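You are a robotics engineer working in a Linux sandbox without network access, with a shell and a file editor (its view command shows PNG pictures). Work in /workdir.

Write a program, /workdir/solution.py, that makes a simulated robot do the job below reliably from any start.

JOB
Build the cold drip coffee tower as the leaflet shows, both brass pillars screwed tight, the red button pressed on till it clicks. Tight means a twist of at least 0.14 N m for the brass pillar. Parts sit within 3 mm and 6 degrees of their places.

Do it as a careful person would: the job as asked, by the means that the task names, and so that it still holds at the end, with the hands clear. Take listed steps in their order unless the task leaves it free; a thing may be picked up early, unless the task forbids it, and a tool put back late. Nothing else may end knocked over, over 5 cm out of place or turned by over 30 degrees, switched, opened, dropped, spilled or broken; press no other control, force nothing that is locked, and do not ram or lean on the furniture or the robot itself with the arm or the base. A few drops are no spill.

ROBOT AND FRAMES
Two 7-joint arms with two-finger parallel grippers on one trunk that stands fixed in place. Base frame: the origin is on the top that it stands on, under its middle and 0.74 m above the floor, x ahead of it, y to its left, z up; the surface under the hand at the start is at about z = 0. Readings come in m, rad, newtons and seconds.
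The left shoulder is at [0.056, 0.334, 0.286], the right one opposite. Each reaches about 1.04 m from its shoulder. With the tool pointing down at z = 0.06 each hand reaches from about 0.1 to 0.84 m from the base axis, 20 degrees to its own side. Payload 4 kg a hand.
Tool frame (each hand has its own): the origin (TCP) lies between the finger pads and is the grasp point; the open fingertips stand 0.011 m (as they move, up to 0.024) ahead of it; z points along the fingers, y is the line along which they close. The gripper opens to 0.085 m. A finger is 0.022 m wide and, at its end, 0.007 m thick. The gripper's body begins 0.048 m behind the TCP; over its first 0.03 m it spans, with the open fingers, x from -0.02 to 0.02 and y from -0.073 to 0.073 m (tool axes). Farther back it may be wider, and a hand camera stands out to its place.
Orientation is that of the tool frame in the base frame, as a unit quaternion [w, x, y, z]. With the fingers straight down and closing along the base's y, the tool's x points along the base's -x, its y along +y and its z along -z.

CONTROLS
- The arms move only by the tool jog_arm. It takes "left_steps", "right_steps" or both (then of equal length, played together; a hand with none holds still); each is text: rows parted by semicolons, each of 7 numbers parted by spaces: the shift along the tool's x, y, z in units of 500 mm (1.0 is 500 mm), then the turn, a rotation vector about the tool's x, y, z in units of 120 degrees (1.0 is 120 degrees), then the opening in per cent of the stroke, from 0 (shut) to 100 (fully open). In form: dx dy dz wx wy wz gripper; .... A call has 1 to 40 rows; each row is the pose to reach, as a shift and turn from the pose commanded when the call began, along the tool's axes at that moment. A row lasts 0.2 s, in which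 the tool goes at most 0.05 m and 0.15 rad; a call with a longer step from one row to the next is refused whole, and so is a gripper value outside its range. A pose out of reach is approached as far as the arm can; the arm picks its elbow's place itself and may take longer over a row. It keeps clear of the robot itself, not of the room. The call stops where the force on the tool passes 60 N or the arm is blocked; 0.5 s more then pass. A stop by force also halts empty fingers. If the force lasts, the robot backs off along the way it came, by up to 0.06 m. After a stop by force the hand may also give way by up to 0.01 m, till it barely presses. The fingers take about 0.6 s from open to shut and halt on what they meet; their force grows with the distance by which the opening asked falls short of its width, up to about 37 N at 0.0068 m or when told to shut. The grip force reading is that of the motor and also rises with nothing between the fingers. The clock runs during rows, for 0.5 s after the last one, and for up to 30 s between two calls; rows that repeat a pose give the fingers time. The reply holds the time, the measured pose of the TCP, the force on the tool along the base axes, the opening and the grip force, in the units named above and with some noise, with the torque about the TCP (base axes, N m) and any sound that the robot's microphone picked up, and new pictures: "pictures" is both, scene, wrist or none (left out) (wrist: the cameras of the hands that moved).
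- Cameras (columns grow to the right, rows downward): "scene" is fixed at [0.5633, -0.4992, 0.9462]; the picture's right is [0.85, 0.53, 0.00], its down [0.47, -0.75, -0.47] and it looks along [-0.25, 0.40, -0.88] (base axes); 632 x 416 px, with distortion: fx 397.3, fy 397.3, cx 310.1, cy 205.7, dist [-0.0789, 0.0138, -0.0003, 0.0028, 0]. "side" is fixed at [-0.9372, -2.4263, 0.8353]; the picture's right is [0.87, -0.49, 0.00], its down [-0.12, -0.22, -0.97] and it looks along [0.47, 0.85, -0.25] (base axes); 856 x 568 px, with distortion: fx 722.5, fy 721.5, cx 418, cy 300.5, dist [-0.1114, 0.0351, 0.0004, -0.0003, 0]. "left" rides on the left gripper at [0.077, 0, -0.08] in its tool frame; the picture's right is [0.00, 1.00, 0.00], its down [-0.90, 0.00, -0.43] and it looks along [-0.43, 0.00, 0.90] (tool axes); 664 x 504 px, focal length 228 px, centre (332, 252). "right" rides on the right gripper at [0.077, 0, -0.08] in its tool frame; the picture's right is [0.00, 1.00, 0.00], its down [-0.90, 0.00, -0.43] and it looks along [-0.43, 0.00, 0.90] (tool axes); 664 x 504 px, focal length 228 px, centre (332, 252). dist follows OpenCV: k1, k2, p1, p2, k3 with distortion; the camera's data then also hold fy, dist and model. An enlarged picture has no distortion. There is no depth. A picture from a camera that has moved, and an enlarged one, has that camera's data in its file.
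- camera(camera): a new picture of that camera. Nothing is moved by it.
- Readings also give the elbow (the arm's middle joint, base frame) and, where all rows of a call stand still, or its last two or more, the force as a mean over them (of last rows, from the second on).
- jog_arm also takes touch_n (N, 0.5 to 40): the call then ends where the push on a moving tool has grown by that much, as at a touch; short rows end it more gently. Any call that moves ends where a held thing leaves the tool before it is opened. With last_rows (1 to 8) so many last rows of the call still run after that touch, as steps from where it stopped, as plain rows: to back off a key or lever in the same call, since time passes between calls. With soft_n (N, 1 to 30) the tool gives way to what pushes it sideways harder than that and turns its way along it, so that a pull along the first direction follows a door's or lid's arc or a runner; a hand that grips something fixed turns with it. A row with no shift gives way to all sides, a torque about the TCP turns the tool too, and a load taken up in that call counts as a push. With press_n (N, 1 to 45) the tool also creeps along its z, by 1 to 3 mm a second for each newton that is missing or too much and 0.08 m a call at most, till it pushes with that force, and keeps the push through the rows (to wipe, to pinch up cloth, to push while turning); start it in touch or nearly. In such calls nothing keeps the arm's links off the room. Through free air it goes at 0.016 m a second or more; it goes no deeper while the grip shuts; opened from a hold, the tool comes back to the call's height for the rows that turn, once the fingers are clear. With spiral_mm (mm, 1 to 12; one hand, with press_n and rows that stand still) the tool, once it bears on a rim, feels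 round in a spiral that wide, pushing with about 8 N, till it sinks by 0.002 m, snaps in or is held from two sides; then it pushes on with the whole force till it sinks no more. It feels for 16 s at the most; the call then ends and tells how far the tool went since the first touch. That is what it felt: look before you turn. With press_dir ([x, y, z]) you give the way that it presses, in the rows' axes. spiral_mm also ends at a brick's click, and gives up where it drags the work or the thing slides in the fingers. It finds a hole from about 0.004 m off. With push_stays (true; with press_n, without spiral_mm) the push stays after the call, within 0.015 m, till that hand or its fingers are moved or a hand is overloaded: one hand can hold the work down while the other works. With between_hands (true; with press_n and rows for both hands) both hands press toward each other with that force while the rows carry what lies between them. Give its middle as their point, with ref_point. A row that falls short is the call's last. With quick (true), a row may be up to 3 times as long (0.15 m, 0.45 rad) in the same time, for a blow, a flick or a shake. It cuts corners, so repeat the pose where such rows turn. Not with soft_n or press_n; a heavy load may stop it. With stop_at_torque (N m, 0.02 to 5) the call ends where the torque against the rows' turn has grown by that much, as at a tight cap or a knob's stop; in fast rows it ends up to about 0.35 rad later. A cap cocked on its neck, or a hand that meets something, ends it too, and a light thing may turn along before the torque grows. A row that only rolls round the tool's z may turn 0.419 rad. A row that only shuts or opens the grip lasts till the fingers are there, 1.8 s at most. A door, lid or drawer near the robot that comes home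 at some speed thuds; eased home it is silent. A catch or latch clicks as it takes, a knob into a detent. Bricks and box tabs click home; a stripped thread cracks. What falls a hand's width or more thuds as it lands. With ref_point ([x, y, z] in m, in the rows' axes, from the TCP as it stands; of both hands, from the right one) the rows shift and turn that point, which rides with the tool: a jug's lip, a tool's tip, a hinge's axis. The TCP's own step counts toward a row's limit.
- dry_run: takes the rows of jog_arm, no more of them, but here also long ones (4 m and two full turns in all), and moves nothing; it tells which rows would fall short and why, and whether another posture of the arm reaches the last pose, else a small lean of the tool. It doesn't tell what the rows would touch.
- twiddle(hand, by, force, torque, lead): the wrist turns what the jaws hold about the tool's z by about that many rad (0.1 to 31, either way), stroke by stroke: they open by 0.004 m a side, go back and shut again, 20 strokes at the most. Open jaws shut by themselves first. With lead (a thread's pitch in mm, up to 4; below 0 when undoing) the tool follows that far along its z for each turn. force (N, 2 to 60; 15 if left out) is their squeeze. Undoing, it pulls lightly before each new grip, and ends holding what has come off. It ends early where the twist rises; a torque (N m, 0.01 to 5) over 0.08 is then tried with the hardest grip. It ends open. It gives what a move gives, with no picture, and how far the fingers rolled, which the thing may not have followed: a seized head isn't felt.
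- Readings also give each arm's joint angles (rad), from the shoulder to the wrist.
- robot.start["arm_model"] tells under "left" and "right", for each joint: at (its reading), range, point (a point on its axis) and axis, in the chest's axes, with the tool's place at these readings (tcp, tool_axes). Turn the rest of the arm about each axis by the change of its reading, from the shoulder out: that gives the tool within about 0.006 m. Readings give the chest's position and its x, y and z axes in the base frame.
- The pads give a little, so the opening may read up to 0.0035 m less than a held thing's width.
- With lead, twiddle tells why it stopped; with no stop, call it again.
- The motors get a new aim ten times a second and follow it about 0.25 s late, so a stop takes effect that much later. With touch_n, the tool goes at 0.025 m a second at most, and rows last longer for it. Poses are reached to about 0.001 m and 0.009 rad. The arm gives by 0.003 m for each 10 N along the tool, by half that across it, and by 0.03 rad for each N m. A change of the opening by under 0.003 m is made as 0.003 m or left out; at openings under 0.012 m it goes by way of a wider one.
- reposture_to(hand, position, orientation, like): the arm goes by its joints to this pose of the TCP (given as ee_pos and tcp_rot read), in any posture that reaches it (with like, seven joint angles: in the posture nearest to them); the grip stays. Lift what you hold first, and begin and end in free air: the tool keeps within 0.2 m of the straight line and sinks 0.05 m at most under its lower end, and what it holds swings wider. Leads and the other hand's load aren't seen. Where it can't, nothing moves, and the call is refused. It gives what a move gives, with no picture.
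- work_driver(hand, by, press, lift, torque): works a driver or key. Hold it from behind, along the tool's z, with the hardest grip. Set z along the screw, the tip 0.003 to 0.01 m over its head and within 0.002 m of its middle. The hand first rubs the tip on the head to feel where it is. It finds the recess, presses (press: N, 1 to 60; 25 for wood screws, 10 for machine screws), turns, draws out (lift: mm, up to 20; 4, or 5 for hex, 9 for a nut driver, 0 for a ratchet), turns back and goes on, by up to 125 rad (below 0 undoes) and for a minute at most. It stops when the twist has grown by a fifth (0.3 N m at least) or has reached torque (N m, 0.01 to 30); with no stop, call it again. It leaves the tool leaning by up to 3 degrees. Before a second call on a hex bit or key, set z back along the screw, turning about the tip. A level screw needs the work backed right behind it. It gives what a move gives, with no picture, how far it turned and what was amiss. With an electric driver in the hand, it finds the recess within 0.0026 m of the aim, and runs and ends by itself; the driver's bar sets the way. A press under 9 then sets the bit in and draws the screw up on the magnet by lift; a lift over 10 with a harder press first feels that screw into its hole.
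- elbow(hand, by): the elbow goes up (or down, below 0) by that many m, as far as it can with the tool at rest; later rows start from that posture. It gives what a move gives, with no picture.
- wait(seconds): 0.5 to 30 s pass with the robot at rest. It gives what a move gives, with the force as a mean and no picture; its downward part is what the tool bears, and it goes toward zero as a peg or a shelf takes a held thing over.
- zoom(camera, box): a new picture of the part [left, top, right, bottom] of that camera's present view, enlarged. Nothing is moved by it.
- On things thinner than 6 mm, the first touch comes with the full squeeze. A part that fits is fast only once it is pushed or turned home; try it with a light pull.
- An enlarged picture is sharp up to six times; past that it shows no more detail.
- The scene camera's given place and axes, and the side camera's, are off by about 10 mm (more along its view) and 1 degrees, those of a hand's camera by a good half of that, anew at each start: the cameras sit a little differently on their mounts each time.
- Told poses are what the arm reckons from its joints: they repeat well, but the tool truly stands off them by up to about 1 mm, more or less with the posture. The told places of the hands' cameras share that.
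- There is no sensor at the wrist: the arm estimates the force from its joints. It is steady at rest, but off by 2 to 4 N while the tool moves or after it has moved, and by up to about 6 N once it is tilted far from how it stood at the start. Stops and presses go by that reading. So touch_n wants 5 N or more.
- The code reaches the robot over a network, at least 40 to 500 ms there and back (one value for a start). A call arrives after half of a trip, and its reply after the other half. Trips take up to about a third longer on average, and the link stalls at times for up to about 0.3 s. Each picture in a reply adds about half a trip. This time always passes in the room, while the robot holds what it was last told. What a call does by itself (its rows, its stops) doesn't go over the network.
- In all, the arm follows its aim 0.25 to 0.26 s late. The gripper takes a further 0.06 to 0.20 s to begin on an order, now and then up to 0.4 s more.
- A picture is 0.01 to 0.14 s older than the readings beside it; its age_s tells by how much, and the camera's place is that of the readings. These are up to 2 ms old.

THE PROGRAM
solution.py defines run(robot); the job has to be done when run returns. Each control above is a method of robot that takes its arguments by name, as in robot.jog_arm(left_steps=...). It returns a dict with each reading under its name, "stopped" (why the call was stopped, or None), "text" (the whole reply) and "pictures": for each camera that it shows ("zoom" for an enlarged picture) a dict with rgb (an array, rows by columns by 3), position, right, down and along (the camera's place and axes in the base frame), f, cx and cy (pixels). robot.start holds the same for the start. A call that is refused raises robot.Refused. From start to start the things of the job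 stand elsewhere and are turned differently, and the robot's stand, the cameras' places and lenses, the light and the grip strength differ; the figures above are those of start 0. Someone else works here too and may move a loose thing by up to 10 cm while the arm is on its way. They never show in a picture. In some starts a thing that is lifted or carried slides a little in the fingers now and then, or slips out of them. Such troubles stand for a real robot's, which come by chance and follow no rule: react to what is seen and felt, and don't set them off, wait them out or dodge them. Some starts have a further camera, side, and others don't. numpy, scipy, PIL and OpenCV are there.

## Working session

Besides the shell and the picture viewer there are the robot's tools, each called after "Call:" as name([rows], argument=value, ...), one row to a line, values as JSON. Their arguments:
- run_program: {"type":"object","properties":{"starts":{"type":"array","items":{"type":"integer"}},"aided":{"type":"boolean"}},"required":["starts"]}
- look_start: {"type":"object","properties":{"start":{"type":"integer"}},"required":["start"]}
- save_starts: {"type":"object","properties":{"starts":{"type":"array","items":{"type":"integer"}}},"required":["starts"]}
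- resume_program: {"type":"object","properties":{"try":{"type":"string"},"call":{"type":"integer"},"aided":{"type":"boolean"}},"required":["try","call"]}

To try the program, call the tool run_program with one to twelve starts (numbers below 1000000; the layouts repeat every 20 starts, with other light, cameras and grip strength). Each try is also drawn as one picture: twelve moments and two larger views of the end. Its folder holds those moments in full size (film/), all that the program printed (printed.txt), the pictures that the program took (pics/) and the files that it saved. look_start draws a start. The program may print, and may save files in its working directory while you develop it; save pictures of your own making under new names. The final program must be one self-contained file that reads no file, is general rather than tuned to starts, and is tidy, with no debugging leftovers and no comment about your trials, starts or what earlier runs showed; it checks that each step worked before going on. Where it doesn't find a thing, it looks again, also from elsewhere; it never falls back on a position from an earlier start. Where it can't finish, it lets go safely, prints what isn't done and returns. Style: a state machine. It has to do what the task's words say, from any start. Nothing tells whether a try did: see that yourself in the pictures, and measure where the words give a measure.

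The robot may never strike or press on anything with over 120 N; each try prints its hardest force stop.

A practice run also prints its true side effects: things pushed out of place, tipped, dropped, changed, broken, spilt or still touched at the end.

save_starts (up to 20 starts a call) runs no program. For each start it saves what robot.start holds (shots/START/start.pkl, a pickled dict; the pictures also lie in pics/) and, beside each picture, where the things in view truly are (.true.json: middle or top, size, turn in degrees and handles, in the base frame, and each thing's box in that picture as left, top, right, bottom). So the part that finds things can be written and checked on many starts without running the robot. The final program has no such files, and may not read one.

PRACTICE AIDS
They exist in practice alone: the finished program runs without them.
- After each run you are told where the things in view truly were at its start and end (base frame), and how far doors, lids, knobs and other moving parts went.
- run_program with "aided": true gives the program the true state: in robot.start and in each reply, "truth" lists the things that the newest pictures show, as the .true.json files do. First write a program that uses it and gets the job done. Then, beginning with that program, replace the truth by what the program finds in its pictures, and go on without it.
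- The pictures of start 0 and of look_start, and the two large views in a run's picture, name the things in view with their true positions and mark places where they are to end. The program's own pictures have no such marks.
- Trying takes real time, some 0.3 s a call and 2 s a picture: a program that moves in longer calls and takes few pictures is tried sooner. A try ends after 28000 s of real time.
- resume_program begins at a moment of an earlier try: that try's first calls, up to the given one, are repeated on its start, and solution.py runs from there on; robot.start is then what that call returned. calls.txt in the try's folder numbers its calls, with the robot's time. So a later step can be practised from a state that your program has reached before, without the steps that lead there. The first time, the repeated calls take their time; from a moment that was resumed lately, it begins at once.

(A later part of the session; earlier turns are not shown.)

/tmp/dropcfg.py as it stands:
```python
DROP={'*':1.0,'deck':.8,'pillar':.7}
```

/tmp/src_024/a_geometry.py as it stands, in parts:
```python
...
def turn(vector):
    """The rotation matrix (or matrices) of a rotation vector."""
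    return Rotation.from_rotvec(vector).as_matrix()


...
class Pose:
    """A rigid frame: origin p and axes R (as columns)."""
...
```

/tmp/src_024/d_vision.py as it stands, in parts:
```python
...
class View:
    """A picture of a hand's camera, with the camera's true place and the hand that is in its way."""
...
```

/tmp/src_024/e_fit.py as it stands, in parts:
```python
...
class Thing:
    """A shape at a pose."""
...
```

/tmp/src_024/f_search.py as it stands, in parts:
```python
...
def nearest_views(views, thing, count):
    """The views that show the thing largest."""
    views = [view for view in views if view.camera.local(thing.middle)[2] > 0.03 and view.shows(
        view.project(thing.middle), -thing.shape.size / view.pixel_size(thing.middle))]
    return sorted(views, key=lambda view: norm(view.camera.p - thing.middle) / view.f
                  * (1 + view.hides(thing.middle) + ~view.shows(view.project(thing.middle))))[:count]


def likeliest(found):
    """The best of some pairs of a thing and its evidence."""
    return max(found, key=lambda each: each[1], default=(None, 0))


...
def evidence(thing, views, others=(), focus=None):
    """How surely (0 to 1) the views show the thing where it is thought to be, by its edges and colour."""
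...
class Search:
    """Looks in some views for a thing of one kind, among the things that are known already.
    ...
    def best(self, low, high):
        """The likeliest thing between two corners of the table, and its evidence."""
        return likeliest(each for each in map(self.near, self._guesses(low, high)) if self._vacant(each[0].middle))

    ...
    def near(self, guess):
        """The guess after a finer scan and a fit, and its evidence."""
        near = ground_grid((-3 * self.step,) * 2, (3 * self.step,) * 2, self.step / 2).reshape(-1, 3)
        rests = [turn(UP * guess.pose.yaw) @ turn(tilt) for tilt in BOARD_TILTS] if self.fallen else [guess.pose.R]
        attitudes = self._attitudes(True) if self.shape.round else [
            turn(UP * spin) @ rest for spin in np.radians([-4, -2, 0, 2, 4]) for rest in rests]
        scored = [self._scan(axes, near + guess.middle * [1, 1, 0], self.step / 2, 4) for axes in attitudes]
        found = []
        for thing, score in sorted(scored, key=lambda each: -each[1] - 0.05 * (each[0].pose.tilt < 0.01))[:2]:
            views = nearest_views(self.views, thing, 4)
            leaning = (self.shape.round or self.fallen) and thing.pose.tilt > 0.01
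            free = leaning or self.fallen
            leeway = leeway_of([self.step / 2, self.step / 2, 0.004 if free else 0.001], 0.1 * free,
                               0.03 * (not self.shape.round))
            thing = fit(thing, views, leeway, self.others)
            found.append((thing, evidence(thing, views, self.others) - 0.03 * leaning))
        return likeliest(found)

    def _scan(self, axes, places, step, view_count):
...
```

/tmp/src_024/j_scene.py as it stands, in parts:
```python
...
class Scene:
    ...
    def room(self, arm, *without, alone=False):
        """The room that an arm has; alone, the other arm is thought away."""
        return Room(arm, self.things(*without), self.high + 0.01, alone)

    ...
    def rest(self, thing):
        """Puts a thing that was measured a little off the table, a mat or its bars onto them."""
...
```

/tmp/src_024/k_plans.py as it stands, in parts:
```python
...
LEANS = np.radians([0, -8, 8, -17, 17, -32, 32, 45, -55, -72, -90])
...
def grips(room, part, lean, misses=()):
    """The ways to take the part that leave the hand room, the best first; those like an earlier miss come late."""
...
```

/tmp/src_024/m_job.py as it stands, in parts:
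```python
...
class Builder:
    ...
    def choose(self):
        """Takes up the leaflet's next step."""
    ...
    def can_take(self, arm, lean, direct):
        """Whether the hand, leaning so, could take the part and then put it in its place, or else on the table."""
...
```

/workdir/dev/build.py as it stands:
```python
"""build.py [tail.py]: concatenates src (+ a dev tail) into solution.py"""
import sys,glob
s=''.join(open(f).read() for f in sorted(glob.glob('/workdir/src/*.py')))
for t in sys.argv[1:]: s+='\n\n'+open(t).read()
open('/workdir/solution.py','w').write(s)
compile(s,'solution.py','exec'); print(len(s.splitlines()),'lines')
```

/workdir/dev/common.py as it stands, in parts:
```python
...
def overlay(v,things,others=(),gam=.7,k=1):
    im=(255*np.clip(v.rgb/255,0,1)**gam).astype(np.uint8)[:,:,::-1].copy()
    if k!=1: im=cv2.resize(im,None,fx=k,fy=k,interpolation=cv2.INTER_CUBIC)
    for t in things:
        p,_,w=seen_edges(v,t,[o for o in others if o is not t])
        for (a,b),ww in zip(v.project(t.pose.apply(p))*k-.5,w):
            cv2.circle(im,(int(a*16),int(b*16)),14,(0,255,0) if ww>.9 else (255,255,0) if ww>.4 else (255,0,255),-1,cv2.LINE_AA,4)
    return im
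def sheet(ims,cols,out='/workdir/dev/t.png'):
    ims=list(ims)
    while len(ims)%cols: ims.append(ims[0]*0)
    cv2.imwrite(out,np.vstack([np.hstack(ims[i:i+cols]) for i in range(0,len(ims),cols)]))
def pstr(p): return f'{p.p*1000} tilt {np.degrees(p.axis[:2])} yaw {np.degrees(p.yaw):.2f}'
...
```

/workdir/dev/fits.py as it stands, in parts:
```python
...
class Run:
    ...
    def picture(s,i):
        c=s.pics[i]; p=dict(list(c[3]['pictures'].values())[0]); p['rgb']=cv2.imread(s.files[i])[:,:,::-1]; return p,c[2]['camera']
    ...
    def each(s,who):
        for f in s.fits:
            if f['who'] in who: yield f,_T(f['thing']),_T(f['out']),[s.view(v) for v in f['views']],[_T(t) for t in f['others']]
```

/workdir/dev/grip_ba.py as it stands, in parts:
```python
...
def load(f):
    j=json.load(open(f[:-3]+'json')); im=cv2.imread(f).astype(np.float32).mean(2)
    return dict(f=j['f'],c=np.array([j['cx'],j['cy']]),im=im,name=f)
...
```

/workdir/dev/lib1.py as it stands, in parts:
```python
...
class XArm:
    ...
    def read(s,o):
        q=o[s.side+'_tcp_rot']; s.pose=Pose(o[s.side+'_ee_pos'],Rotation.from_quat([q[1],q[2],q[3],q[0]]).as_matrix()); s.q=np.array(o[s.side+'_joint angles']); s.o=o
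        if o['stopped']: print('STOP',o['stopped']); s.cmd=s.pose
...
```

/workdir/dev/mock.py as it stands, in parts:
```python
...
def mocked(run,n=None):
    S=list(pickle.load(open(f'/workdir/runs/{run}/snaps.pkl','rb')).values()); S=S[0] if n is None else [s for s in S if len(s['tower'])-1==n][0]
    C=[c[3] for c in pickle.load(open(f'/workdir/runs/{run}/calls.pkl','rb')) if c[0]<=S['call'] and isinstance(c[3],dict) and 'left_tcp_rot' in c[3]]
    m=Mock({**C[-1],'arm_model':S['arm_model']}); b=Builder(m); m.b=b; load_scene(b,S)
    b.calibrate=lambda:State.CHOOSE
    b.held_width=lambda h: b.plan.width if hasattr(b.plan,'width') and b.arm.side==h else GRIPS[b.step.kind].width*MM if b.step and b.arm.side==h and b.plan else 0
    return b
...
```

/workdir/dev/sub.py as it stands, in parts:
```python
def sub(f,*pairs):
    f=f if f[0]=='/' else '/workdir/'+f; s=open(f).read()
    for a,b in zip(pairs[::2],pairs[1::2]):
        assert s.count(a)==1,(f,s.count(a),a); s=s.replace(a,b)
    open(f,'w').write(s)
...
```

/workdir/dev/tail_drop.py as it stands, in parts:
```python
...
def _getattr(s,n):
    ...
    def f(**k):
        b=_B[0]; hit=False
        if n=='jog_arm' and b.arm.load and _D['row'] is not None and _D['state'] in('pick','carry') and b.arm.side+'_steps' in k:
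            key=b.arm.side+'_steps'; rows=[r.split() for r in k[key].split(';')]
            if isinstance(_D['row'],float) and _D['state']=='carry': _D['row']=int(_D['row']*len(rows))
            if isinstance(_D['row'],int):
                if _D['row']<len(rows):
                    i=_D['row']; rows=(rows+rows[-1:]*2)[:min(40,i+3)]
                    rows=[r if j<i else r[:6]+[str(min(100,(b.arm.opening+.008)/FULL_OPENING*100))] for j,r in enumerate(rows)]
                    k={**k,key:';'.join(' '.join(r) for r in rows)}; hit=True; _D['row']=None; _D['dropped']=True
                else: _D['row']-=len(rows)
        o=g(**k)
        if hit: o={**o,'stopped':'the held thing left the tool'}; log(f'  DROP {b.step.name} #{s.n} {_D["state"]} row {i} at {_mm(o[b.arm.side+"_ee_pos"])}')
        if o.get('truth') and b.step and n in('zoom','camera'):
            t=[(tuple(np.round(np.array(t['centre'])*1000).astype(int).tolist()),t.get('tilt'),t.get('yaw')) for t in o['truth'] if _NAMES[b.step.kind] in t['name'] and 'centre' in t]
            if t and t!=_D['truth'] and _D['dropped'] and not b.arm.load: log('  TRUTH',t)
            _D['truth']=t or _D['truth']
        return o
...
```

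```bash
cd /workdir && cat dev/tail_log.py dev/mock.py dev/fits.py dev/lg.sh dev/ev.sh; cat /tmp/m68.py /tmp/s68.py; ls runs | tail -30; cat runs/024_start88/log.txt | tail -60
```

```text
# ======== dev only ========
import pickle, time, traceback, resource
np.set_printoptions(precision=2,suppress=True,linewidth=200)
cv2.setNumThreads(1)
_LOG=open('log.txt','w',buffering=1)
def log(*a): print(*a,file=_LOG)
def _mm(p): return np.round(np.array(p)*1000,1)
def _t(t): return f'{t.kind}{_mm(t.pose.p)} lean{np.round(np.degrees(t.pose.axis[:2]),1)}'+('' if t.shape.round else f' yaw {np.degrees(t.pose.yaw):.1f}')
_KEYS=('head pan','time:','chest ','left_','right_','left joints','right joints')
class Rec:
    def __init__(s,r): s.r=r; s.start=r.start; s.Refused=r.Refused; s.calls=[]; s.n=globals().get('CALL0',0); s.g={}; s.t=0; s.save('start',{},r.start)
    def save(s,n,k,o): s.calls.append((s.n,n,k,{**o,'pictures':{c:{a:b for a,b in p.items() if a!='rgb'} for c,p in o.get('pictures',{}).items()}}))
    def __getattr__(s,n):
        def f(**k):
            s.n+=1
            try: o=getattr(s.r,n)(**k)
            except s.Refused as e: log(f'  #{s.n} {n} REFUSED {e}'); s.calls.append((s.n,n,k,str(e))); raise
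            s.save(n,k,o); s.t=o.get('time',s.t)
            side=k.get('hand') or ('left' if 'left_steps' in k else 'right')
            extra=' | '.join(l for l in o['text'].split('\n') if l and not l.startswith(_KEYS)) if n not in('zoom','camera') else ''
            extra=extra.replace('the force on the tool changed by as much as was asked; the commanded pose now lies on the row\'s line, as far along as the tool got','TOUCH')
            opts={a:b for a,b in k.items() if not a.endswith('_steps')}
            if n not in('zoom','camera'):
                gf=o[side+'_gripper_force']
                if s.g.get(side,0)>8 and gf<0.7*s.g[side] and any(a.load for a in _B[0].arms): extra+=f' GRIPDIP {s.g[side]}->{gf}'
                s.g[side]=gf
            if n not in('zoom','camera') and (extra or opts or o['stopped']):
                log(f'  #{s.n} t{s.t} {n} {opts} p{_mm(o[side+"_ee_pos"])} F{o[side+"_wrist_force"]} w{o[side+"_grip_width"]*1000:.1f} g{o[side+"_gripper_force"]} {extra}')
            return o
        return f
def _ov(v,things,others,focus=None):
    im=(255*np.clip(v.rgb*v.gain/255,0,1)**.7).astype(np.uint8)[:,:,::-1].copy()
    for t in things:
        p,_,w=seen_edges(v,t,[o for o in others if o.shape is not t.shape or norm(o.pose.p-t.pose.p)>.012],focus)
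        for (a,b),ww in zip(v.project(t.pose.apply(p))-.5,w): cv2.circle(im,(int(a*16),int(b*16)),20,(0,255,0) if ww>.9 else (255,255,0) if ww>.4 else (255,0,255),-1,cv2.LINE_AA,4)
    return im
_FITS=[]; _PIC=[0]; _pic=Arm.picture
def _picture(s,*a,**k):
    p=_pic(s,*a,**k); _PIC[0]+=1; return p
Arm.picture=_picture; _look=Arm.look
def _lookf(s,*a,**k):
    v=_look(s,*a,**k); v.serial=_PIC[0]-1; v.gain=s.gain; return v
Arm.look=_lookf
def _keep(who,thing,out,views,leeway,others,focus):
    T=lambda t:(t.kind,t.pose.p,t.pose.R)
    _FITS.append(dict(n=_B[0].robot.n,who=who,thing=T(thing),out=T(out),leeway=leeway,others=[T(t) for t in others],focus=focus,views=[(v.serial,v.camera.p,v.camera.R,v.gain,cv2.imencode('.png',np.uint16(np.minimum(v.free,6)*1e4))[1].tobytes()) for v in views]))
_LF=[]; _fit=fit; _B=[]; _DEPTH=[0]
def fit(thing,views,leeway,others=(),focus=None):
    out=_fit(thing,views,leeway,others,focus); import sys; who=sys._getframe(1).f_code.co_name
    if who=='refit': who=sys._getframe(2).f_code.co_name
    if who=='fit_load': who='measure_load'
    if who not in('near','is_gone'):
        b=_B[0]; d=out.pose.p-thing.pose.p; e=[round(float(evidence(out,[v],others,focus)),2) for v in views]
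        if who!='measure_load' or not _LF: _keep(who,thing,out,views,leeway,others,focus)
        if who=='measure_load': _LF.append((out,e,views,others)); return out
        log(f'  fit#{b.robot.n} {who} {_t(out)} d{_mm(d)} tool-d{_mm(d@b.arm.pose.R)} ev{e}')
        cv2.imwrite(f'f{b.robot.n:03d}_{who}_{thing.kind}{len(_DEPTH)}.jpg',np.hstack([_ov(v,[out],others,focus) for v in views]),[1,80]); _DEPTH.append(0)
    return out
def _wrap(cls,name,show):
    g=getattr(cls,name)
    def f(s,*a,**k):
        t0=time.time(); o=g(s,*a,**k); m=show(s,o,a)
        if m: log(m,f'[{time.time()-t0:.0f}s]')
        return o
    setattr(cls,name,f)
_wrap(Search,'best',lambda s,o,a:f'  search {s.kind} {o[1]:.2f} '+(_t(o[0]) if o[0] else ''))
_ml=Lookout.measure_load
def ml(s,arm,**k):
    h=arm.held; _LF.clear(); o=_ml(s,arm,**k); n=arm.held; d=n.pose.p-h.pose.p; N=_B[0].robot.n
    log(f'  load#{N} {_t(n)} tool-d{_mm(d@arm.pose.R)} '+' '.join(f'{(t.pose.p-h.pose.p)[2]*1000:.1f}:{e}' for t,e,_,_ in _LF)+(' SLID' if norm(d)>.003 else ''))
    cv2.imwrite(f'f{N:03d}_load_{n.kind}.jpg',np.hstack([_ov(v,[n],_LF[0][3]) for v in _LF[0][2]]),[1,80]); return o
Lookout.measure_load=ml
_gone=is_gone
def is_gone(t,v,o):
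    r=_gone(t,v,o)
    if r: log('  GONE',_t(t))
    return r
_near=Search.near
def near(s,*a,**k):
    import sys; o=_near(s,*a,**k)
    if sys._getframe(1).f_code.co_name not in('best','<listcomp>','<genexpr>'): log(f'  near {o[1]:.2f} {_t(o[0])}')
    return o
Search.near=near
def _snap(b):
    T=lambda t:(t.kind,t.pose.p.tolist(),t.pose.R.tolist()); s=b.scene
    return dict(fixed=[T(t) for t in s.fixed],loose=[T(t) for t in s.loose],tower={k:T(t) for k,t in s.tower.items()},low=s.low.tolist(),high=s.high.tolist(),
                arms=[(a.mount.p.tolist(),a.mount.R.tolist(),np.array(a.gain).tolist(),a.asked,a.aim.p.tolist(),a.aim.R.tolist()) for a in b.arms],call=b.robot.n,arm_model={h:{k:np.array(v).tolist() for k,v in m.items()} for h,m in b.robot.start['arm_model'].items()})
_SNAPS={}
def _state(name):
    g=getattr(Builder,name)
    def f(b):
        if name=='choose' and b.scene.tower:
            _SNAPS[b.robot.n]=_snap(b); pickle.dump(_SNAPS,open('snaps.pkl','wb'))
            if len(b.scene.tower)-1>=globals().get('STOP_AFTER',99): return State.DONE
        if name=='calibrate' and 'SNAP' in globals():
            T=lambda k,p,R:Thing(k,Pose(p,R)); s=b.scene; s.fixed=[T(*t) for t in SNAP['fixed']]; s.loose=[T(*t) for t in SNAP['loose']]; s.tower={k:T(*t) for k,t in SNAP['tower'].items()}; s.low,s.high=np.array(SNAP['low']),np.array(SNAP['high'])
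            for t in s.loose: s.rest(t)
            for a,m in zip(b.arms,SNAP['arms']): a.mount=Pose(m[0],m[1]); a.gain=np.array(m[2]); a.asked=m[3]; a.aim=Pose(m[4],m[5]) if len(m)==6 else a.aim
            return State.CHOOSE
        if name not in('choose',): log(f'{"== " if name=="approach" else ""}{name} {b.step.name if b.step else ""} {b.arm.side} #{b.robot.n} t{b.robot.t} real{time.time()-_T0:.0f} cpu{time.process_time():.0f} mb{resource.getrusage(0).ru_maxrss//1000}')
        try: o=g(b)
        except Exception as e: log('  !!',type(e).__name__,e); raise
        if name in('insert','screw','click') and b.arm.load: log('  RESULT',b.step.name,'off',_mm(b.arm.held.pose.p-b.seat.p))
        if name=='approach': log('  plan',b.arm.side,'yaw',round(np.degrees(Pose(R=b.arm.pose.R@POINTING_DOWN).yaw)),'open',round(b.plan.opening*1000),'q',b.arm.posture)
        if name=='pick': log('  grip',round(b.arm.opening*1000,1))
        if name=='carry': log('  yaw',round(np.degrees(Pose(R=b.arm.pose.R@POINTING_DOWN).yaw)),'q',b.arm.posture,'grip',round(b.arm.opening*1000,1))
        return o
    setattr(Builder,name,f)
for _s in State:
    if _s is not State.DONE: _state(_s.name.lower())
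_T0=time.time()
def run(robot):
    r=Rec(robot)
    if 'SNAP' in globals() and 'arm_model' not in r.start: r.start={**r.start,'arm_model':SNAP['arm_model']}
    b=Builder(r); _B.append(b)
    try: b.run()
    except Exception: log(traceback.format_exc()); print(traceback.format_exc()[-600:])
    finally: pickle.dump(r.calls,open('calls.pkl','wb')); pickle.dump(_FITS,open('fits.pkl','wb'))
"""kinematic mock: planning only"""
exec(open('/workdir/dev/common.py').read())
def _q(R): x,y,z,w=Rotation.from_matrix(R).as_quat(); return [w,x,y,z]
class Mock:
    class Refused(Exception): pass
    def __init__(s,start):
        s.start=start; chest=Pose(start['chest position'],np.transpose(start['chest axes']))
        s.ch={h:Chain(start['arm_model'][h],chest) for h in('left','right')}; s.q={h:np.array(start[h+'_joint angles']) for h in s.ch}; s.w={h:start[h+'_grip_width'] for h in s.ch}
        s.P={h:Pose(start[h+'_ee_pos'],Rotation.from_quat(np.roll(start[h+'_tcp_rot'],-1)).as_matrix()) for h in s.ch}; s.rows=0; s.b=None
    def reply(s,text='',stopped=None):
        o=dict(text=text,stopped=stopped)
        for h in s.ch: o.update({h+'_ee_pos':s.P[h].p,h+'_tcp_rot':_q(s.P[h].R),h+'_joint angles':s.q[h],h+'_grip_width':s.w[h],h+'_wrist_force':[0,0,0]})
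        return o
    def jog_arm(s,**k):
        h='left' if 'left_steps' in k else 'right'; R=np.array([r.split() for r in k[h+'_steps'].split(';')],float); s.rows+=len(R)
        assert len(R)<=40; d=np.diff(np.vstack([np.zeros(7),R]),axis=0); assert norm(d[:,:3]).max()*.5<=.0501,'long row'
        P=[s.P[h]*Pose(r[:3]*.5,turn(r[3:6]*np.radians(120))) for r in R]
        assert max(norm(turn_vector(a.R.T@b.R)) for a,b in zip([s.P[h]]+P,P))<=.1501,'long turn'
        Q=s.ch[h].follow(s.q[h],P)
        if Q is None or s.ch[h].margin(Q).min()<0: print('   MOCK: cannot follow',h,None if Q is None else Q[np.argmin(s.ch[h].margin(Q))]); return s.reply(stopped='mock')
        s.q[h],s.P[h]=Q[-1],P[-1]; w=R[-1,6]/100*FULL_OPENING; b=s.b
        s.w[h]=max(w,b.held_width(h))
        return {**s.reply(),'heard':'snap'}
    def twiddle(s,hand,**k): s.w[hand]=.028; return s.reply('twist torque',stopped='the twist at the wrist rose to the torque asked for')
    def elbow(s,hand,by):
        Q=s.ch[hand].rising(s.q[hand]); z=s.ch[hand].forward(Q)[0][:,3,2]; s.q[hand]=Q[np.argmin(abs(z-z[0]-by))]; s.elbows=getattr(s,'elbows',0)+1; return s.reply()
def load_scene(b,S):
    T=lambda k,p,R:Thing(k,Pose(p,R)); s=b.scene; s.fixed=[T(*t) for t in S['fixed']]; s.loose=[T(*t) for t in S['loose']]; s.tower={k:T(*t) for k,t in S['tower'].items()}; s.low,s.high=np.array(S['low']),np.array(S['high']); [s.rest(t) for t in s.loose]
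def mocked(run,n=None):
    S=list(pickle.load(open(f'/workdir/runs/{run}/snaps.pkl','rb')).values()); S=S[0] if n is None else [s for s in S if len(s['tower'])-1==n][0]
    C=[c[3] for c in pickle.load(open(f'/workdir/runs/{run}/calls.pkl','rb')) if c[0]<=S['call'] and isinstance(c[3],dict) and 'left_tcp_rot' in c[3]]
    m=Mock({**C[-1],'arm_model':S['arm_model']}); b=Builder(m); m.b=b; load_scene(b,S)
    b.calibrate=lambda:State.CHOOSE
    b.held_width=lambda h: b.plan.width if hasattr(b.plan,'width') and b.arm.side==h else GRIPS[b.step.kind].width*MM if b.step and b.arm.side==h and b.plan else 0
    return b
Arm.look=lambda *a,**k:None
Arm.lower=lambda s,height,step=.002,touch=7:bool(s.go(s.aim.lifted(height+(.004 if step==.002 else 0)-s.aim.p[2])))
fit=lambda t,*a,**k:t
evidence=lambda *a,**k:1
Lookout.recheck=lambda *a:False
Lookout.track_tower=lambda *a:False
Lookout.measure_load=lambda *a,**k:None
Lookout.measure_mate=lambda s,arm,m:s.scene.tower[m.step].pose.apply(m.focus[0])
Lookout.inspect=lambda s,arm,p,w:(p,1)
Lookout.measure_part=lambda *a:True

def _logged(name):
    g=getattr(Builder,name)
    def f(b):
        t0=time.process_time(); o=g(b); dt=time.process_time()-t0
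        if name in('approach','carry','set_down','recover','search') and globals().get('VERBOSE',1):
            print(f'  {name} {b.step.name} {b.arm.side} yaw {np.degrees(Pose(R=shortest_turn(b.arm.pose.axis,-UP)@b.arm.pose.R@POINTING_DOWN).yaw):.0f} lean {np.degrees(np.pi-b.arm.pose.tilt):.0f} -> {o.name} [{dt:.1f}s]')
        return o
    setattr(Builder,name,f)
for _s in State:
    if _s is not State.DONE: _logged(_s.name.lower())
"""rebuilds the views of the logged fits"""
exec(open('/workdir/dev/common.py').read())
def _T(t): return Thing(t[0],Pose(t[1],t[2]))
class Run:
    def __init__(s,r):
        s.d=f'/workdir/runs/{r}'; s.fits=pickle.load(open(s.d+'/fits.pkl','rb')); s.files=[f for f in sorted(glob.glob(s.d+'/pics/*.png'),key=lambda f:int(os.path.basename(f).split('_')[0])) if not os.path.basename(f).startswith('000_')]
        s.calls=pickle.load(open(s.d+'/calls.pkl','rb')); s.pics=[c for c in s.calls if c[1] in('zoom','camera')]
        S=list(pickle.load(open(s.d+'/snaps.pkl','rb')).values())[0]; s.mount={h:Pose(a[0],a[1]) for h,a in zip(('right','left'),S['arms'])}; s.gain={h:np.array(a[2]) for h,a in zip(('right','left'),S['arms'])}
    def picture(s,i):
        c=s.pics[i]; p=dict(list(c[3]['pictures'].values())[0]); p['rgb']=cv2.imread(s.files[i])[:,:,::-1]; return p,c[2]['camera']
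    def view(s,v):
        p,side=s.picture(v[0]); w=View(p,gain=v[3]); w.camera=Pose(v[1],v[2]); f=cv2.imdecode(np.frombuffer(v[4],np.uint8),-1)/np.float32(1e4); w.free=np.where(f>5.9,np.float32(FAR),f); w.side=side; w.gain=v[3]; return w
    def each(s,who):
        for f in s.fits:
            if f['who'] in who: yield f,_T(f['thing']),_T(f['out']),[s.view(v) for v in f['views']],[_T(t) for t in f['others']]
#!/bin/sh
# lg.sh RUN : compact log
grep -v '^  search' /workdir/runs/$1/log.txt | grep -v '^locate\|^release\|^pick\|^insert\|^align\|^verify\|^carry\|  grip \|touch_n.: 12}.*g[0-9.]* $\|touch_n.: 7.0}.*g[0-9.]* $' | sed 's/lean\[0\. 0\.\] //; s/head pan, tilt: [^]]*]//; s/stopped in row //; s/ (\(left\|right\) hand)//; s/  */ /g' | grep -v 'jog_arm {} p.* g[0-9.]* *$' | cut -c1-${2:-210}
#!/bin/sh
# ev.sh RUN : only the notable events
grep -n '!!\|GRIPDIP\|SLID\|GONE\|spiral\|^set_down\|^search\|^recover\|REFUSED\|Traceback\|Error\|heard: [^s]' /workdir/runs/$1/log.txt | sed 's/lean\[0\. 0\.\] //; s/stopped in row //; s/ (\(left\|right\) hand)//; s/  */ /g' | cut -c1-${2:-200}
exec(open('/workdir/dev/mock.py').read())
b=mocked('023_start68',3); d=[t for t in b.scene.loose if t.kind=='deck']; d=min(d,key=lambda t:norm(t.pose.p-[.3247,.3698,.016])); b.scene.loose=[t for t in b.scene.loose if t.kind!='deck']
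b.scene.add(Thing('deck',Pose(*pickle.load(open('/tmp/deck68.pkl','rb'))))); part=b.scene.loose[-1]
for arm in b.arms:
    print([len(grips(b.scene.room(arm,part,alone=True),part,l)) for l in LEANS])
exec(open('/workdir/dev/fits.py').read())
R=Run('023_start68'); S=list(pickle.load(open(R.d+'/snaps.pkl','rb')).values())[-1]
T=lambda k,p,R:Thing(k,Pose(p,R)); things=[T(*t) for t in S['fixed']+S['loose']+list(S['tower'].values())]
things=[t for t in things if not(t.kind=='deck' and t.pose.p[1]<0)]
V=[]
for i in range(len(R.pics)-4,len(R.pics)):
    p,side=R.picture(i); V.append(View(p,R.mount[side],gain=R.gain[side]))
t,e=Search('deck',V,things,True).best(np.array([.05,-.2]),np.array([.37,.12])); print(pstr(t.pose),e)
pickle.dump((t.pose.p,t.pose.R),open('/tmp/deck68.pkl','wb'))
sheet([overlay(v,[t],things) for v in V[1::2]],2)
021_start59
022_start61
022_start62
022_start63
022_start64
022_start65
022_start66
022_start67
022_start73
022_start75
022_start77
023_start68
023_start69
023_start70
023_start71
023_start72
023_start74
023_start76
023_start78
023_start79
023_start80
024_start81
024_start82
024_start83
024_start84
024_start85
024_start86
024_start87
024_start88
024_start89
  fit#33 refind coaster[259.7 209.7  16. ] lean[0. 0.] d[ 0.  -0.6 -0. ] tool-d[ 0.3 -0.5  0.1] ev[0.83]
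  near 0.83 coaster[259.7 209.7  15.9] lean[0. 0.]
pick coaster left #33 t66.1 real269 cpu47 mb299
  fit#35 measure_part coaster[259.9 209.3  15.9] lean[0. 0.] d[ 0.3 -0.4 -0.1] tool-d[ 0.1 -0.5  0.1] ev[0.81]
  #37 t70.2 jog_arm {'touch_n': 12} p[260.5 209.7  39.3] F[1.4, 2.7, 0.5] w82.5 g0.0 
  #39 t73.2 jog_arm {} p[260.6 210.   79.6] F[1.5, 0.9, -0.1] w66.0 g0.1  GRIPDIP 19.6->0.1
  DROP coaster #39 pick row 1 at [260.6 210.   79.6]
  !! Slip the coaster slipped out of the fingers
recover coaster left #39 t73.2 real284 cpu47 mb299
  !! Slip the coaster slipped out of the fingers
recover coaster left #40 t74.8 real286 cpu47 mb299
search coaster left #42 t76.6 real289 cpu47 mb299
  TRUTH [((262, 207, 21), 0, -89.0)]
  search coaster 0.68 coaster[261.4 206.5  25.7] lean[ 0.1 -0.1] [3s]
== approach coaster left #47 t76.6 real302 cpu50 mb299
  !! Trouble neither hand can get at it
recover coaster left #47 t76.6 real302 cpu51 mb299
== approach coaster left #49 t82.0 real308 cpu51 mb299
  !! Trouble neither hand can get at it
recover coaster left #49 t82.0 real308 cpu51 mb299
== approach coaster left #51 t83.7 real310 cpu51 mb299
  !! Trouble neither hand can get at it
recover coaster left #51 t83.7 real310 cpu51 mb299
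== approach coaster left #53 t85.4 real313 cpu51 mb299
  !! Trouble neither hand can get at it
OUTCOME coaster FAILED [((262, 207, 21), 0, -89.0)]
== approach lower deck left #53 t85.4 real313 cpu51 mb299
  plan left yaw 90 open 84 q [-0.36  0.15 -0.23  2.28  0.05  0.71  1.67]
locate lower deck left #54 t88.7 real317 cpu52 mb299
  fit#56 refind deck[324.7 369.6  15.9] lean[0. 0.] yaw 89.8 d[-0.4 -0.7 -0.1] tool-d[0.7 0.3 0.1] ev[0.75]
  near 0.75 deck[324.7 369.6  15.9] lean[0. 0.] yaw 89.8
pick lower deck left #56 t88.7 real321 cpu52 mb299
  fit#58 measure_part deck[324.4 369.6  15.9] lean[0. 0.] yaw 89.8 d[-0.3 -0.  -0.1] tool-d[0.  0.3 0.1] ev[0.76]
  #60 t93.0 jog_arm {'touch_n': 12} p[325.4 369.5  31.9] F[1.5, 1.6, 2.0] w84.0 g0.2 
  grip 60.1
carry lower deck left #62 t95.3 real334 cpu52 mb299
  fit#63 fit_load deck[324.8 369.8  56.1] lean[-0.1  0. ] yaw 89.9 d[-0.3 -0.2 -0.4] tool-d[0.2 0.3 0.4] ev[0.73]
  fit#63 fit_load deck[324.8 370.1  55.5] lean[-0.1 -0. ] yaw 89.9 d[-0.3  0.1  3. ] tool-d[-0.1  0.3 -3. ] ev[0.73]
  fit#63 fit_load deck[324.8 370.1  48.1] lean[-0.1  2. ] yaw 90.0 d[-0.2  0.1  2.6] tool-d[-0.1  0.2 -2.6] ev[0.27]
  load#63 deck[325.  370.   56.5] lean[-0.2 -0. ] yaw 90.0 tool-d[ 0. -0. -0.] 
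  !! IndexError list index out of range
Traceback (most recent call last):
  File "solution.py", line 2351, in run
    try: b.run()
         ~~~~~^^
  File "solution.py", line 1905, in run
    following = getattr(self, state.name.lower())()
  File "solution.py", line 2400, in f
    o=g(b)
  File "solution.py", line 2336, in f
    try: o=g(b)
           ~^^^
  File "solution.py", line 2003, in carry
    lookout.measure_load(arm)
    ~~~~~~~~~~~~~~~~~~~~^^^^^
  File "solution.py", line 2306, in ml
    cv2.imwrite(f'f{N:03d}_load_{n.kind}.jpg',np.hstack([_ov(v,[n],_LF[0][3]) for v in _LF[0][2]]),[1,80]); return o
                                                                                       ~~~^^^
IndexError: list index out of range
```

```bash
cd /workdir && python3 dev/build.py && cat dev/common.py | head -40; cat > /tmp/m88.py <<'EOF'
exec(open('/workdir/dev/mock.py').read())
b=mocked('024_start88',0); c=[t for t in b.scene.loose if t.kind=='coaster'][0]
print(pstr(c.pose))
for z in (.016,.0257):
    c.pose=Pose([.2614,.2065,z],turn(np.radians([.1,.1,0]))@c.pose.R); b.scene.rest(c)
    for arm in b.arms:
        print(z,arm.side,[len(grips(b.scene.room(arm,c,alone=True),c,l)) for l in LEANS])
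EOF
OMP_NUM_THREADS=1 python3 /tmp/m88.py
```

```text
2234 lines
import sys,glob,json,pickle,os,time
for _f in sorted(glob.glob('/workdir/src/*.py')): exec(compile(open(_f).read(),_f,'exec'))
np.set_printoptions(precision=3,suppress=True,linewidth=170)
def pic(f):
    j=json.load(open(f[:-3]+'json')); j['rgb']=cv2.imread(f)[:,:,::-1]
    if isinstance(j['right'],dict): j['arms']=dict(right=j['right'],left=j['left']); j['right']=np.cross(j['down'],j['along'])
    return j
def mstr(m): return np.r_[m.p*1000,np.degrees(turn_vector(m.R))]
_M={}
def mount_of(d,side):
    if (d,side) not in _M: _M[d,side]=calibrate([View(pic(f'{d}/pics/000_{side}.png')),View(pic(f'{d}/cal_{side}.png'))])[0]
    return _M[d,side]
def truth(s):
    return list({(t['name'],tuple(t['centre'])):t for f in glob.glob(f'/workdir/shots/{s%20}/pics/*.true.json') for t in json.load(open(f))['things']}.values())
def overlay(v,things,others=(),gam=.7,k=1):
    im=(255*np.clip(v.rgb/255,0,1)**gam).astype(np.uint8)[:,:,::-1].copy()
    if k!=1: im=cv2.resize(im,None,fx=k,fy=k,interpolation=cv2.INTER_CUBIC)
    for t in things:
        p,_,w=seen_edges(v,t,[o for o in others if o is not t])
        for (a,b),ww in zip(v.project(t.pose.apply(p))*k-.5,w):
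            cv2.circle(im,(int(a*16),int(b*16)),14,(0,255,0) if ww>.9 else (255,255,0) if ww>.4 else (255,0,255),-1,cv2.LINE_AA,4)
    return im
def sheet(ims,cols,out='/workdir/dev/t.png'):
    ims=list(ims)
    while len(ims)%cols: ims.append(ims[0]*0)
    cv2.imwrite(out,np.vstack([np.hstack(ims[i:i+cols]) for i in range(0,len(ims),cols)]))
def pstr(p): return f'{p.p*1000} tilt {np.degrees(p.axis[:2])} yaw {np.degrees(p.yaw):.2f}'
KIND={'drip tower base':'base','cork coaster':'coaster','glass carafe':'carafe','carafe collar':'collar','walnut deck':'deck','pillar finial':'finial','amber coffee chamber':'chamber','stem filter':'filter','drip spreader':'spreader','drip valve seat':'seat','valve rod':'rod','blue water tank':'tank','tank lid':'lid','brass pillar':'pillar'}
def true_things(s):
    out=[]
    for t in truth(s):
        k=KIND.get(t['name'],'button'); th=Thing(k,upright(np.array(t['centre'])-SHAPES[k].middle,np.radians(t['yaw']))); th.tilt=t['tilt']; out.append(th)
    return out
def survey006(st):
    d=f'runs/006_start{st}/pics'; V=[]
    for side,z in(('right','001'),('left','002')):
        m=calibrate([View(pic(f'{d}/000_{side}.png')),View(pic(f'{d}/{z}_zoom.png'))])[0]
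        g=white_balance(View(pic(f'{d}/000_{side}.png'),m)); V+=[View(pic(f),m,gain=g,robot_blocks=COLS) for f in sorted(glob.glob(f'{d}/0*_{side}.png'))]
    return V
def topview(V,z=0.008,x=(-.05,.8),y=(-.65,.75),res=.001):
[259.637 210.265  16.   ] tilt [0. 0.] yaw 0.00
0.016 right [24, 24, 24, 24, 24, 24, 24, 0, 6, 0, 0]
0.016 left [0, 24, 24, 24, 24, 24, 24, 0, 8, 0, 0]
0.0257 right [24, 24, 24, 24, 24, 24, 24, 0, 12, 0, 0]
0.0257 left [0, 24, 24, 24, 24, 24, 24, 0, 16, 0, 0]
```

```bash
cd /workdir && sed -i 's/^def mocked(run,n=None):/def mocked(run,n=None,call=None):/; s/S=S\[0\] if n is None else/S=[s for s in S if s["call"]==call][0] if call else S[0] if n is None else/' dev/mock.py && cat > /tmp/m88.py <<'EOF'
exec(open('/workdir/dev/mock.py').read())
print(list(pickle.load(open('/workdir/runs/024_start88/snaps.pkl','rb'))))
b=mocked('024_start88',call=49); 
for c in [t for t in b.scene.loose if t.kind=='coaster']:
    print(pstr(c.pose))
    for arm in b.arms:
        print(pstr(arm.pose),arm.side,[len(grips(b.scene.room(arm,c,alone=True),c,l)) for l in LEANS])
b.choose()
for arm in b.arms: print([bool(b.can_take(arm,l,True)) for l in LEANS])
EOF
OMP_NUM_THREADS=1 python3 /tmp/m88.py; sed -n 25,45p runs/024_start88/log.txt | cut -c1-200
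```

```text
[28, 42, 49, 51, 53]
[261.426 206.453  25.054] tilt [ 0.089 -0.059] yaw 0.00
[ 237.9 -198.6  184.3] tilt [ 0.095 21.242] yaw -90.07 right [0, 0, 0, 0, 0, 0, 0, 0, 0, 0, 0]
[263.5 211.9 154.5] tilt [-5.877 -5.212] yaw -139.54 left [0, 0, 0, 0, 0, 0, 0, 0, 0, 0, 0]
[False, False, False, False, False, False, False, False, False, False, False]
[False, False, False, False, False, False, False, False, False, False, False]
  search ring 0.65 ring[ 336.7 -273.5    7.4] lean[0. 0.] [1s]
== approach coaster right #28 t24.6 real218 cpu46 mb299
  #30 t63.3 elbow {'hand': 'right', 'by': 0.049247590110844675} p[ 238.1 -198.7  184.4] F[-2.0, 0.2, -2.9] w85.1 g0.1 
  plan left yaw 40 open 82 q [-0.13  0.18 -0.51  2.29 -0.05  0.78  2.11]
locate coaster left #31 t66.1 real265 cpu47 mb299
  fit#33 refind coaster[259.7 209.7  16. ] lean[0. 0.] d[ 0.  -0.6 -0. ] tool-d[ 0.3 -0.5  0.1] ev[0.83]
  near 0.83 coaster[259.7 209.7  15.9] lean[0. 0.]
pick coaster left #33 t66.1 real269 cpu47 mb299
  fit#35 measure_part coaster[259.9 209.3  15.9] lean[0. 0.] d[ 0.3 -0.4 -0.1] tool-d[ 0.1 -0.5  0.1] ev[0.81]
  #37 t70.2 jog_arm {'touch_n': 12} p[260.5 209.7  39.3] F[1.4, 2.7, 0.5] w82.5 g0.0 
  #39 t73.2 jog_arm {} p[260.6 210.   79.6] F[1.5, 0.9, -0.1] w66.0 g0.1  GRIPDIP 19.6->0.1
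  DROP coaster #39 pick row 1 at [260.6 210.   79.6]
  !! Slip the coaster slipped out of the fingers
recover coaster left #39 t73.2 real284 cpu47 mb299
  !! Slip the coaster slipped out of the fingers
recover coaster left #40 t74.8 real286 cpu47 mb299
search coaster left #42 t76.6 real289 cpu47 mb299
  TRUTH [((262, 207, 21), 0, -89.0)]
  search coaster 0.68 coaster[261.4 206.5  25.7] lean[ 0.1 -0.1] [3s]
== approach coaster left #47 t76.6 real302 cpu50 mb299
  !! Trouble neither hand can get at it
```

```bash
cd /workdir && grep -n "fallen_tilts" -A14 src/c_shapes.py | head -30; cat src/c_sparts.py; cat dev/sub.py; cat > /tmp/s88.py <<'EOF'
exec(open('/workdir/dev/fits.py').read())
R=Run('024_start88'); S=pickle.load(open(R.d+'/snaps.pkl','rb'))[42]
T=lambda k,p,R:Thing(k,Pose(p,R)); things=[T(*t) for t in S['fixed']+S['loose']+list(S['tower'].values())]
V=[]
for i,c in enumerate(R.pics):
    if 42<c[0]<=47:
        p,side=R.picture(i); V.append(View(p,R.mount[side],gain=R.gain[side]))
_f=fit
def fit(t,v,l,o=(),f=None):
    out=_f(t,v,l,o,f); print('  ',pstr(out.pose),np.degrees(out.pose.tilt).round(),round(evidence(out,v,o),2)); return out
t,e=Search('coaster',V,things,True).best(np.array([.1,.05]),np.array([.42,.37])); print(pstr(t.pose),e)
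sheet([overlay(v,[t],things) for v in V],3)
EOF
OMP_NUM_THREADS=1 python3 /tmp/s88.py
```

```text
210:    def fallen_tilts(self):
211-        """The tilts from upright in which the shape can lie on a flat top."""
212-        if not self.round:
213-            return []
214-        outline = self.bodies[0].outline
215-        corners = np.vstack([outline, outline * [-1, 1]]) - [0, self.faces[:, 0, 2].mean()]
216-        corners = corners[ConvexHull(corners).vertices]
217-        tilts = []
218-        for a, b in zip(corners, np.roll(corners, -1, axis=0)):
219-            along = unit(b - a)
220-            if along[1] > -1e-6 and along[0] < 0.999 and norm(b - a) > 0.007 and a @ along < 0.002 > -b @ along:
221-                tilts.append(abs(np.arctan2(along[1], along[0])))
222-        return tilts


SPAN = 58
SHAPES = {
    "leaflet": Shape(Slab(297, 420, 1)),
    "mat": Shape(Slab(230, 290, 8)),
    "socket": Shape(Lathe(0, 0, 11.5, 0, 11.5, 24, 3, 24, 3, 1, 0, 1)),
    "stand": Shape(Lathe(0, 0, 11.5, 0, 11.5, 24, 2.65, 24, 2.65, 83.3, 1.45, 85, 0, 85)),
    "ring": Shape(Lathe(0, 0, 14.1, 0, 14.1, 12, 5.4, 12, 5.4, 1, 0, 1)),
    "base": Shape(Slab(156.8, 88, 18), Lathe(35, 18, 33.5, 18, 33.5, 20.3, 30.4, 20.3, 30.4, 18, 29, 18),
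                  *[Lathe(10, 18, 8.9, 18, 8.9, 99.5, 8.3, 100, 4, 100, 4, 119.2, 3, 121, 0, 121, at=x)
                    for x in (-SPAN, SPAN)]),
    "coaster": Shape(Lathe(0, 0, 28.2, 0, 29, 0.8, 29, 9, 26, 9, 25.5, 6.2, 0, 6.2)),
    "carafe": Shape(Lathe(0, 0, 23.6, 0, 24.6, 1, 24.6, 4.5, 28, 10, 28, 36.4, 21.5, 49, 21.5, 56, 19, 56, 19, 50,
                          25.5, 37, 25.5, 9, 22.7, 4, 0, 4), clear=True),
    "collar": Shape(Lathe(12, 0, 16.5, 0, 17.9, 1.4, 17.9, 6, 23, 6, 23, 14, 6.9, 14, 6.9, 0, 12, 0)),
    "deck": Shape(Slab(152, 60, 8, [(0, 21.2), (-SPAN, 4.5), (SPAN, 4.5)])),
    "pillar": Shape(Lathe(0, 18, 4.35, 18, 4.35, 0, 9, 0, 9, 65.8, 8, 66.8, 4, 66.8, 4, 86, 3.1, 87, 0, 87)),
    "chamber": Shape(Lathe(0, 0, 18.8, 0, 20.5, 2, 20.5, 14, 26, 14, 26, 18, 21, 18, 21, 52, 18.5, 52, 18.5, 4,
                           0, 4), clear=True),
    "filter": Shape(Lathe(0, 0, 16, 0, 17, 1, 17, 4, 2.45, 4, 2.45, 32, 5, 32, 6, 33, 6, 43, 4.8, 44, 0, 44)),
    "spreader": Shape(Lathe(0, 5, 13.5, 5, 13.5, 0, 16.3, 0, 17.8, 1.5, 17.8, 6, 23, 6, 23, 13, 22, 14, 0, 14)),
    "finial": Shape(Lathe(0, 14, 4.35, 14, 4.35, 0, 8.5, 0, 9, 0.5, 9, 13.6, 8, 19, 3, 23, 0, 23)),
    "seat": Shape(Lathe(0, 0, 3, 0, 5, 2, 5, 12, 19.5, 12, 20.7, 13.3, 20.7, 22.2, 27, 22.2, 27, 26.2, 10, 26.2,
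                        10, 39, 8.8, 40, 4.2, 40, 3.2, 38.5, 3.2, 20, 0, 20)),
    "rod": Shape(Lathe(0, 0, 1.45, 0, 2.65, 1.4, 2.65, 83.3, 1.45, 85, 0, 85)),
    "tank": Shape(Lathe(20, 0, 27, 0, 29, 2, 29, 46, 26.9, 46, 26.9, 4, 10.8, 4, 10.8, 0, 20, 0), clear=True),
    "lid": Shape(Lathe(12, 6, 22, 6, 22, 0, 24.8, 0, 25.9, 1.4, 25.9, 7, 29, 7, 29, 10.4, 9.8, 10.4, 9.8, 20.4,
                       4.4, 20.4, 3.4, 19.4, 3.4, 7, 4.4, 6, 12, 6)),
    "button": Shape(Lathe(0, 10, 2.9, 10, 2.9, 0, 8, 0, 8, 8.7, 7, 10, 8, 11.2, 8, 14, 6, 16, 0, 16)),
}

# Each kind's colour (lightness, red against green, green against blue) in the shade and in the sheen,
# and how far it may stray from the line between them.
GREY = (0.065, 0.02)
BLACK = (4.15, *GREY), (4.5, *GREY), (0.22, 0.05, 0.04)
WALNUT = (4.4, 0.232, 0.125), (4.95, 0.185, 0.06), (0.18, 0.045, 0.025)
WOOD = (4.7, 0.215, 0.16), (5.0, 0.215, 0.155), (0.3, 0.04, 0.035)
COLOURS = {
    "leaflet": ((5.3, 0.08, 0.04), (5.5, 0.08, 0.04), (0.2, 0.04, 0.04)),
    "mat": ((4.9, *GREY), (5.1, *GREY), (0.25, 0.04, 0.03)),
    "socket": ((4.65, *GREY), (5.0, *GREY), (0.25, 0.04, 0.03)),
    "stand": ((4.65, *GREY), (5.0, *GREY), (0.25, 0.04, 0.03)),
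    "ring": ((4.75, *GREY), (5.1, *GREY), (0.25, 0.04, 0.03)),
    "base": ((4.35, *GREY), (4.7, *GREY), (0.2, 0.04, 0.035)),
    "coaster": ((4.9, 0.275, 0.22), (5.2, 0.265, 0.21), (0.25, 0.04, 0.03)),
    "carafe": ((4.85, 0.07, 0.06), (5.15, 0.07, 0.06), (0.25, 0.07, 0.05)),
    "collar": ((4.65, 0.68, 0.175), (5.0, 0.68, 0.175), (0.3, 0.14, 0.07)),
    "deck": WALNUT,
    "pillar": ((4.45, 0.2, 0.28), (4.85, 0.25, 0.42), (0.4, 0.07, 0.09)),
    "chamber": ((4.45, 0.37, 0.25), (4.75, 0.37, 0.25), (0.25, 0.1, 0.08)),
    "filter": ((4.9, *GREY), (5.4, *GREY), (0.35, 0.05, 0.04)),
    "spreader": ((5.45, 0.078, 0.035), (5.6, 0.078, 0.035), (0.2, 0.05, 0.04)),
    "finial": BLACK,
    "seat": BLACK,
    "rod": ((4.6, 0.085, 0.045), (5.2, 0.07, 0.03), (0.3, 0.06, 0.05)),
    "tank": ((4.5, -0.1, -0.045), (4.85, -0.1, -0.045), (0.3, 0.1, 0.06)),
    "lid": WALNUT,
    "button": ((4.4, 0.64, 0.04), (4.75, 0.6, 0.04), (0.35, 0.2, 0.07)),
}
def sub(f,*pairs):
    f=f if f[0]=='/' else '/workdir/'+f; s=open(f).read()
    for a,b in zip(pairs[::2],pairs[1::2]):
        assert s.count(a)==1,(f,s.count(a),a); s=s.replace(a,b)
    open(f,'w').write(s)
def between(f,a,b,new):
    f=f if f[0]=='/' else '/workdir/'+f; s=open(f).read(); i=s.index(a); j=s.index(b,i) if b else len(s); open(f,'w').write(s[:i]+new+s[j:])
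   [261.593 205.581  26.024] tilt [ 0.292 -0.164] yaw 0.00 180.0 0.77
   [261.508 205.453  16.554] tilt [0.164 0.008] yaw -0.00 0.0 0.73
   [261.474 205.393  16.559] tilt [0.086 0.036] yaw -0.00 0.0 0.73
   [261.99  207.005  14.428] tilt [ -1.252 -12.526] yaw 0.04 13.0 0.67
   [261.593 205.581  26.024] tilt [ 0.292 -0.164] yaw 0.00 180.0 0.77
   [261.508 205.453  16.554] tilt [0.164 0.008] yaw -0.00 0.0 0.73
   [262.134 191.451  22.315] tilt [0.262 1.431] yaw -0.00 1.0 0.35
   [261.837 192.288  16.398] tilt [ -1.546 -13.848] yaw 0.03 14.0 0.29
[261.593 205.581  26.024] tilt [ 0.292 -0.164] yaw 0.00 0.7399088551883494
```

```bash
cd /workdir && cat > /tmp/e.py <<'EOF'
exec(open('/workdir/dev/sub.py').read())
sub('src/f_search.py',
'''        for thing, score in sorted(scored, key=lambda each: -each[1] - 0.05 * (each[0].pose.tilt < 0.01))[:2]:
            views = nearest_views(self.views, thing, 4)
            leaning = (self.shape.round or self.fallen) and thing.pose.tilt > 0.01
            free = leaning or self.fallen
''','''        for thing, _ in sorted(scored, key=lambda each: 1.6 * self._oddness(each[0]) - each[1])[:2]:
            views, free = nearest_views(self.views, thing, 4), self.fallen or self._oddness(thing) > 0
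''',
'''            thing = fit(thing, views, leeway, self.others)
            found.append((thing, evidence(thing, views, self.others) - 0.03 * leaning))
        return likeliest(found)
''','''            seen = fit(thing, views, leeway, self.others)
            found.append((seen, evidence(seen, views, self.others) - self._oddness(thing)))
        return likeliest(found)

    def _oddness(self, thing):
        """What is taken off the evidence for a thing that doesn't stand upright, and more if it is on its head."""
        return (self.shape.round or self.fallen) * (0.03 * (thing.pose.tilt > 0.01) + 0.1 * (thing.pose.tilt > 3))
''')
sub('dev/tail_drop.py',
'''        if hit: o={**o,''','''        if hit: b.arm.asked=b.arm.opening+.008; o={**o,''')
EOF
python3 /tmp/e.py; OMP_NUM_THREADS=1 python3 /tmp/s88.py | tail -1; python3 dev/build.py dev/tail_log.py /tmp/dropcfg.py dev/tail_drop.py; grep -n "_LF" dev/tail_log.py | head; cat dev/resume.py
```

```text
[261.508 205.453  16.554] tilt [0.164 0.008] yaw -0.00 0.7299399003357929
2410 lines
47:_LF=[]; _fit=fit; _B=[]; _DEPTH=[0]
54:        if who!='measure_load' or not _LF: _keep(who,thing,out,views,leeway,others,focus)
55:        if who=='measure_load': _LF.append((out,e,views,others)); return out
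69:    h=arm.held; _LF.clear(); o=_ml(s,arm,**k); n=arm.held; d=n.pose.p-h.pose.p; N=_B[0].robot.n
70:    log(f'  load#{N} {_t(n)} tool-d{_mm(d@arm.pose.R)} '+' '.join(f'{(t.pose.p-h.pose.p)[2]*1000:.1f}:{e}' for t,e,_,_ in _LF)+(' SLID' if norm(d)>.003 else ''))
71:    cv2.imwrite(f'f{N:03d}_load_{n.kind}.jpg',np.hstack([_ov(v,[n],_LF[0][3]) for v in _LF[0][2]]),[1,80]); return o
"""resume.py RUN NBUILT [STOP_AFTER] : builds a solution that resumes when NBUILT steps were done"""
import sys,pickle,subprocess,numpy as np
d=sys.argv[1]; S=pickle.load(open(f'/workdir/runs/{d}/snaps.pkl','rb')); n=int(sys.argv[2])
s=[v for v in S.values() if len(v['tower'])-1==n][0]
if 'arm_model' not in s: s['arm_model']={h:{k:np.array(v).tolist() for k,v in m.items()} for h,m in pickle.load(open(f'/workdir/runs/{d}/calls.pkl','rb'))[0][3]['arm_model'].items()}
open('/tmp/snap.py','w').write(f'SNAP={s!r}\nCALL0={s["call"]}\n'+(f'STOP_AFTER={sys.argv[3]}\n' if len(sys.argv)>3 else ''))
subprocess.run(['python3','/workdir/dev/build.py','/tmp/snap.py','/workdir/dev/tail_log.py']); print('resume',d,'call',s['call'])
```

```bash
cd /workdir && printf "DROP={'*':1.0,'deck':.8,'pillar':.7}\nSTOP_AFTER=1\n" > /tmp/dropcfg1.py && python3 dev/build.py dev/tail_log.py /tmp/dropcfg1.py dev/tail_drop.py
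```

```text
2411 lines
```

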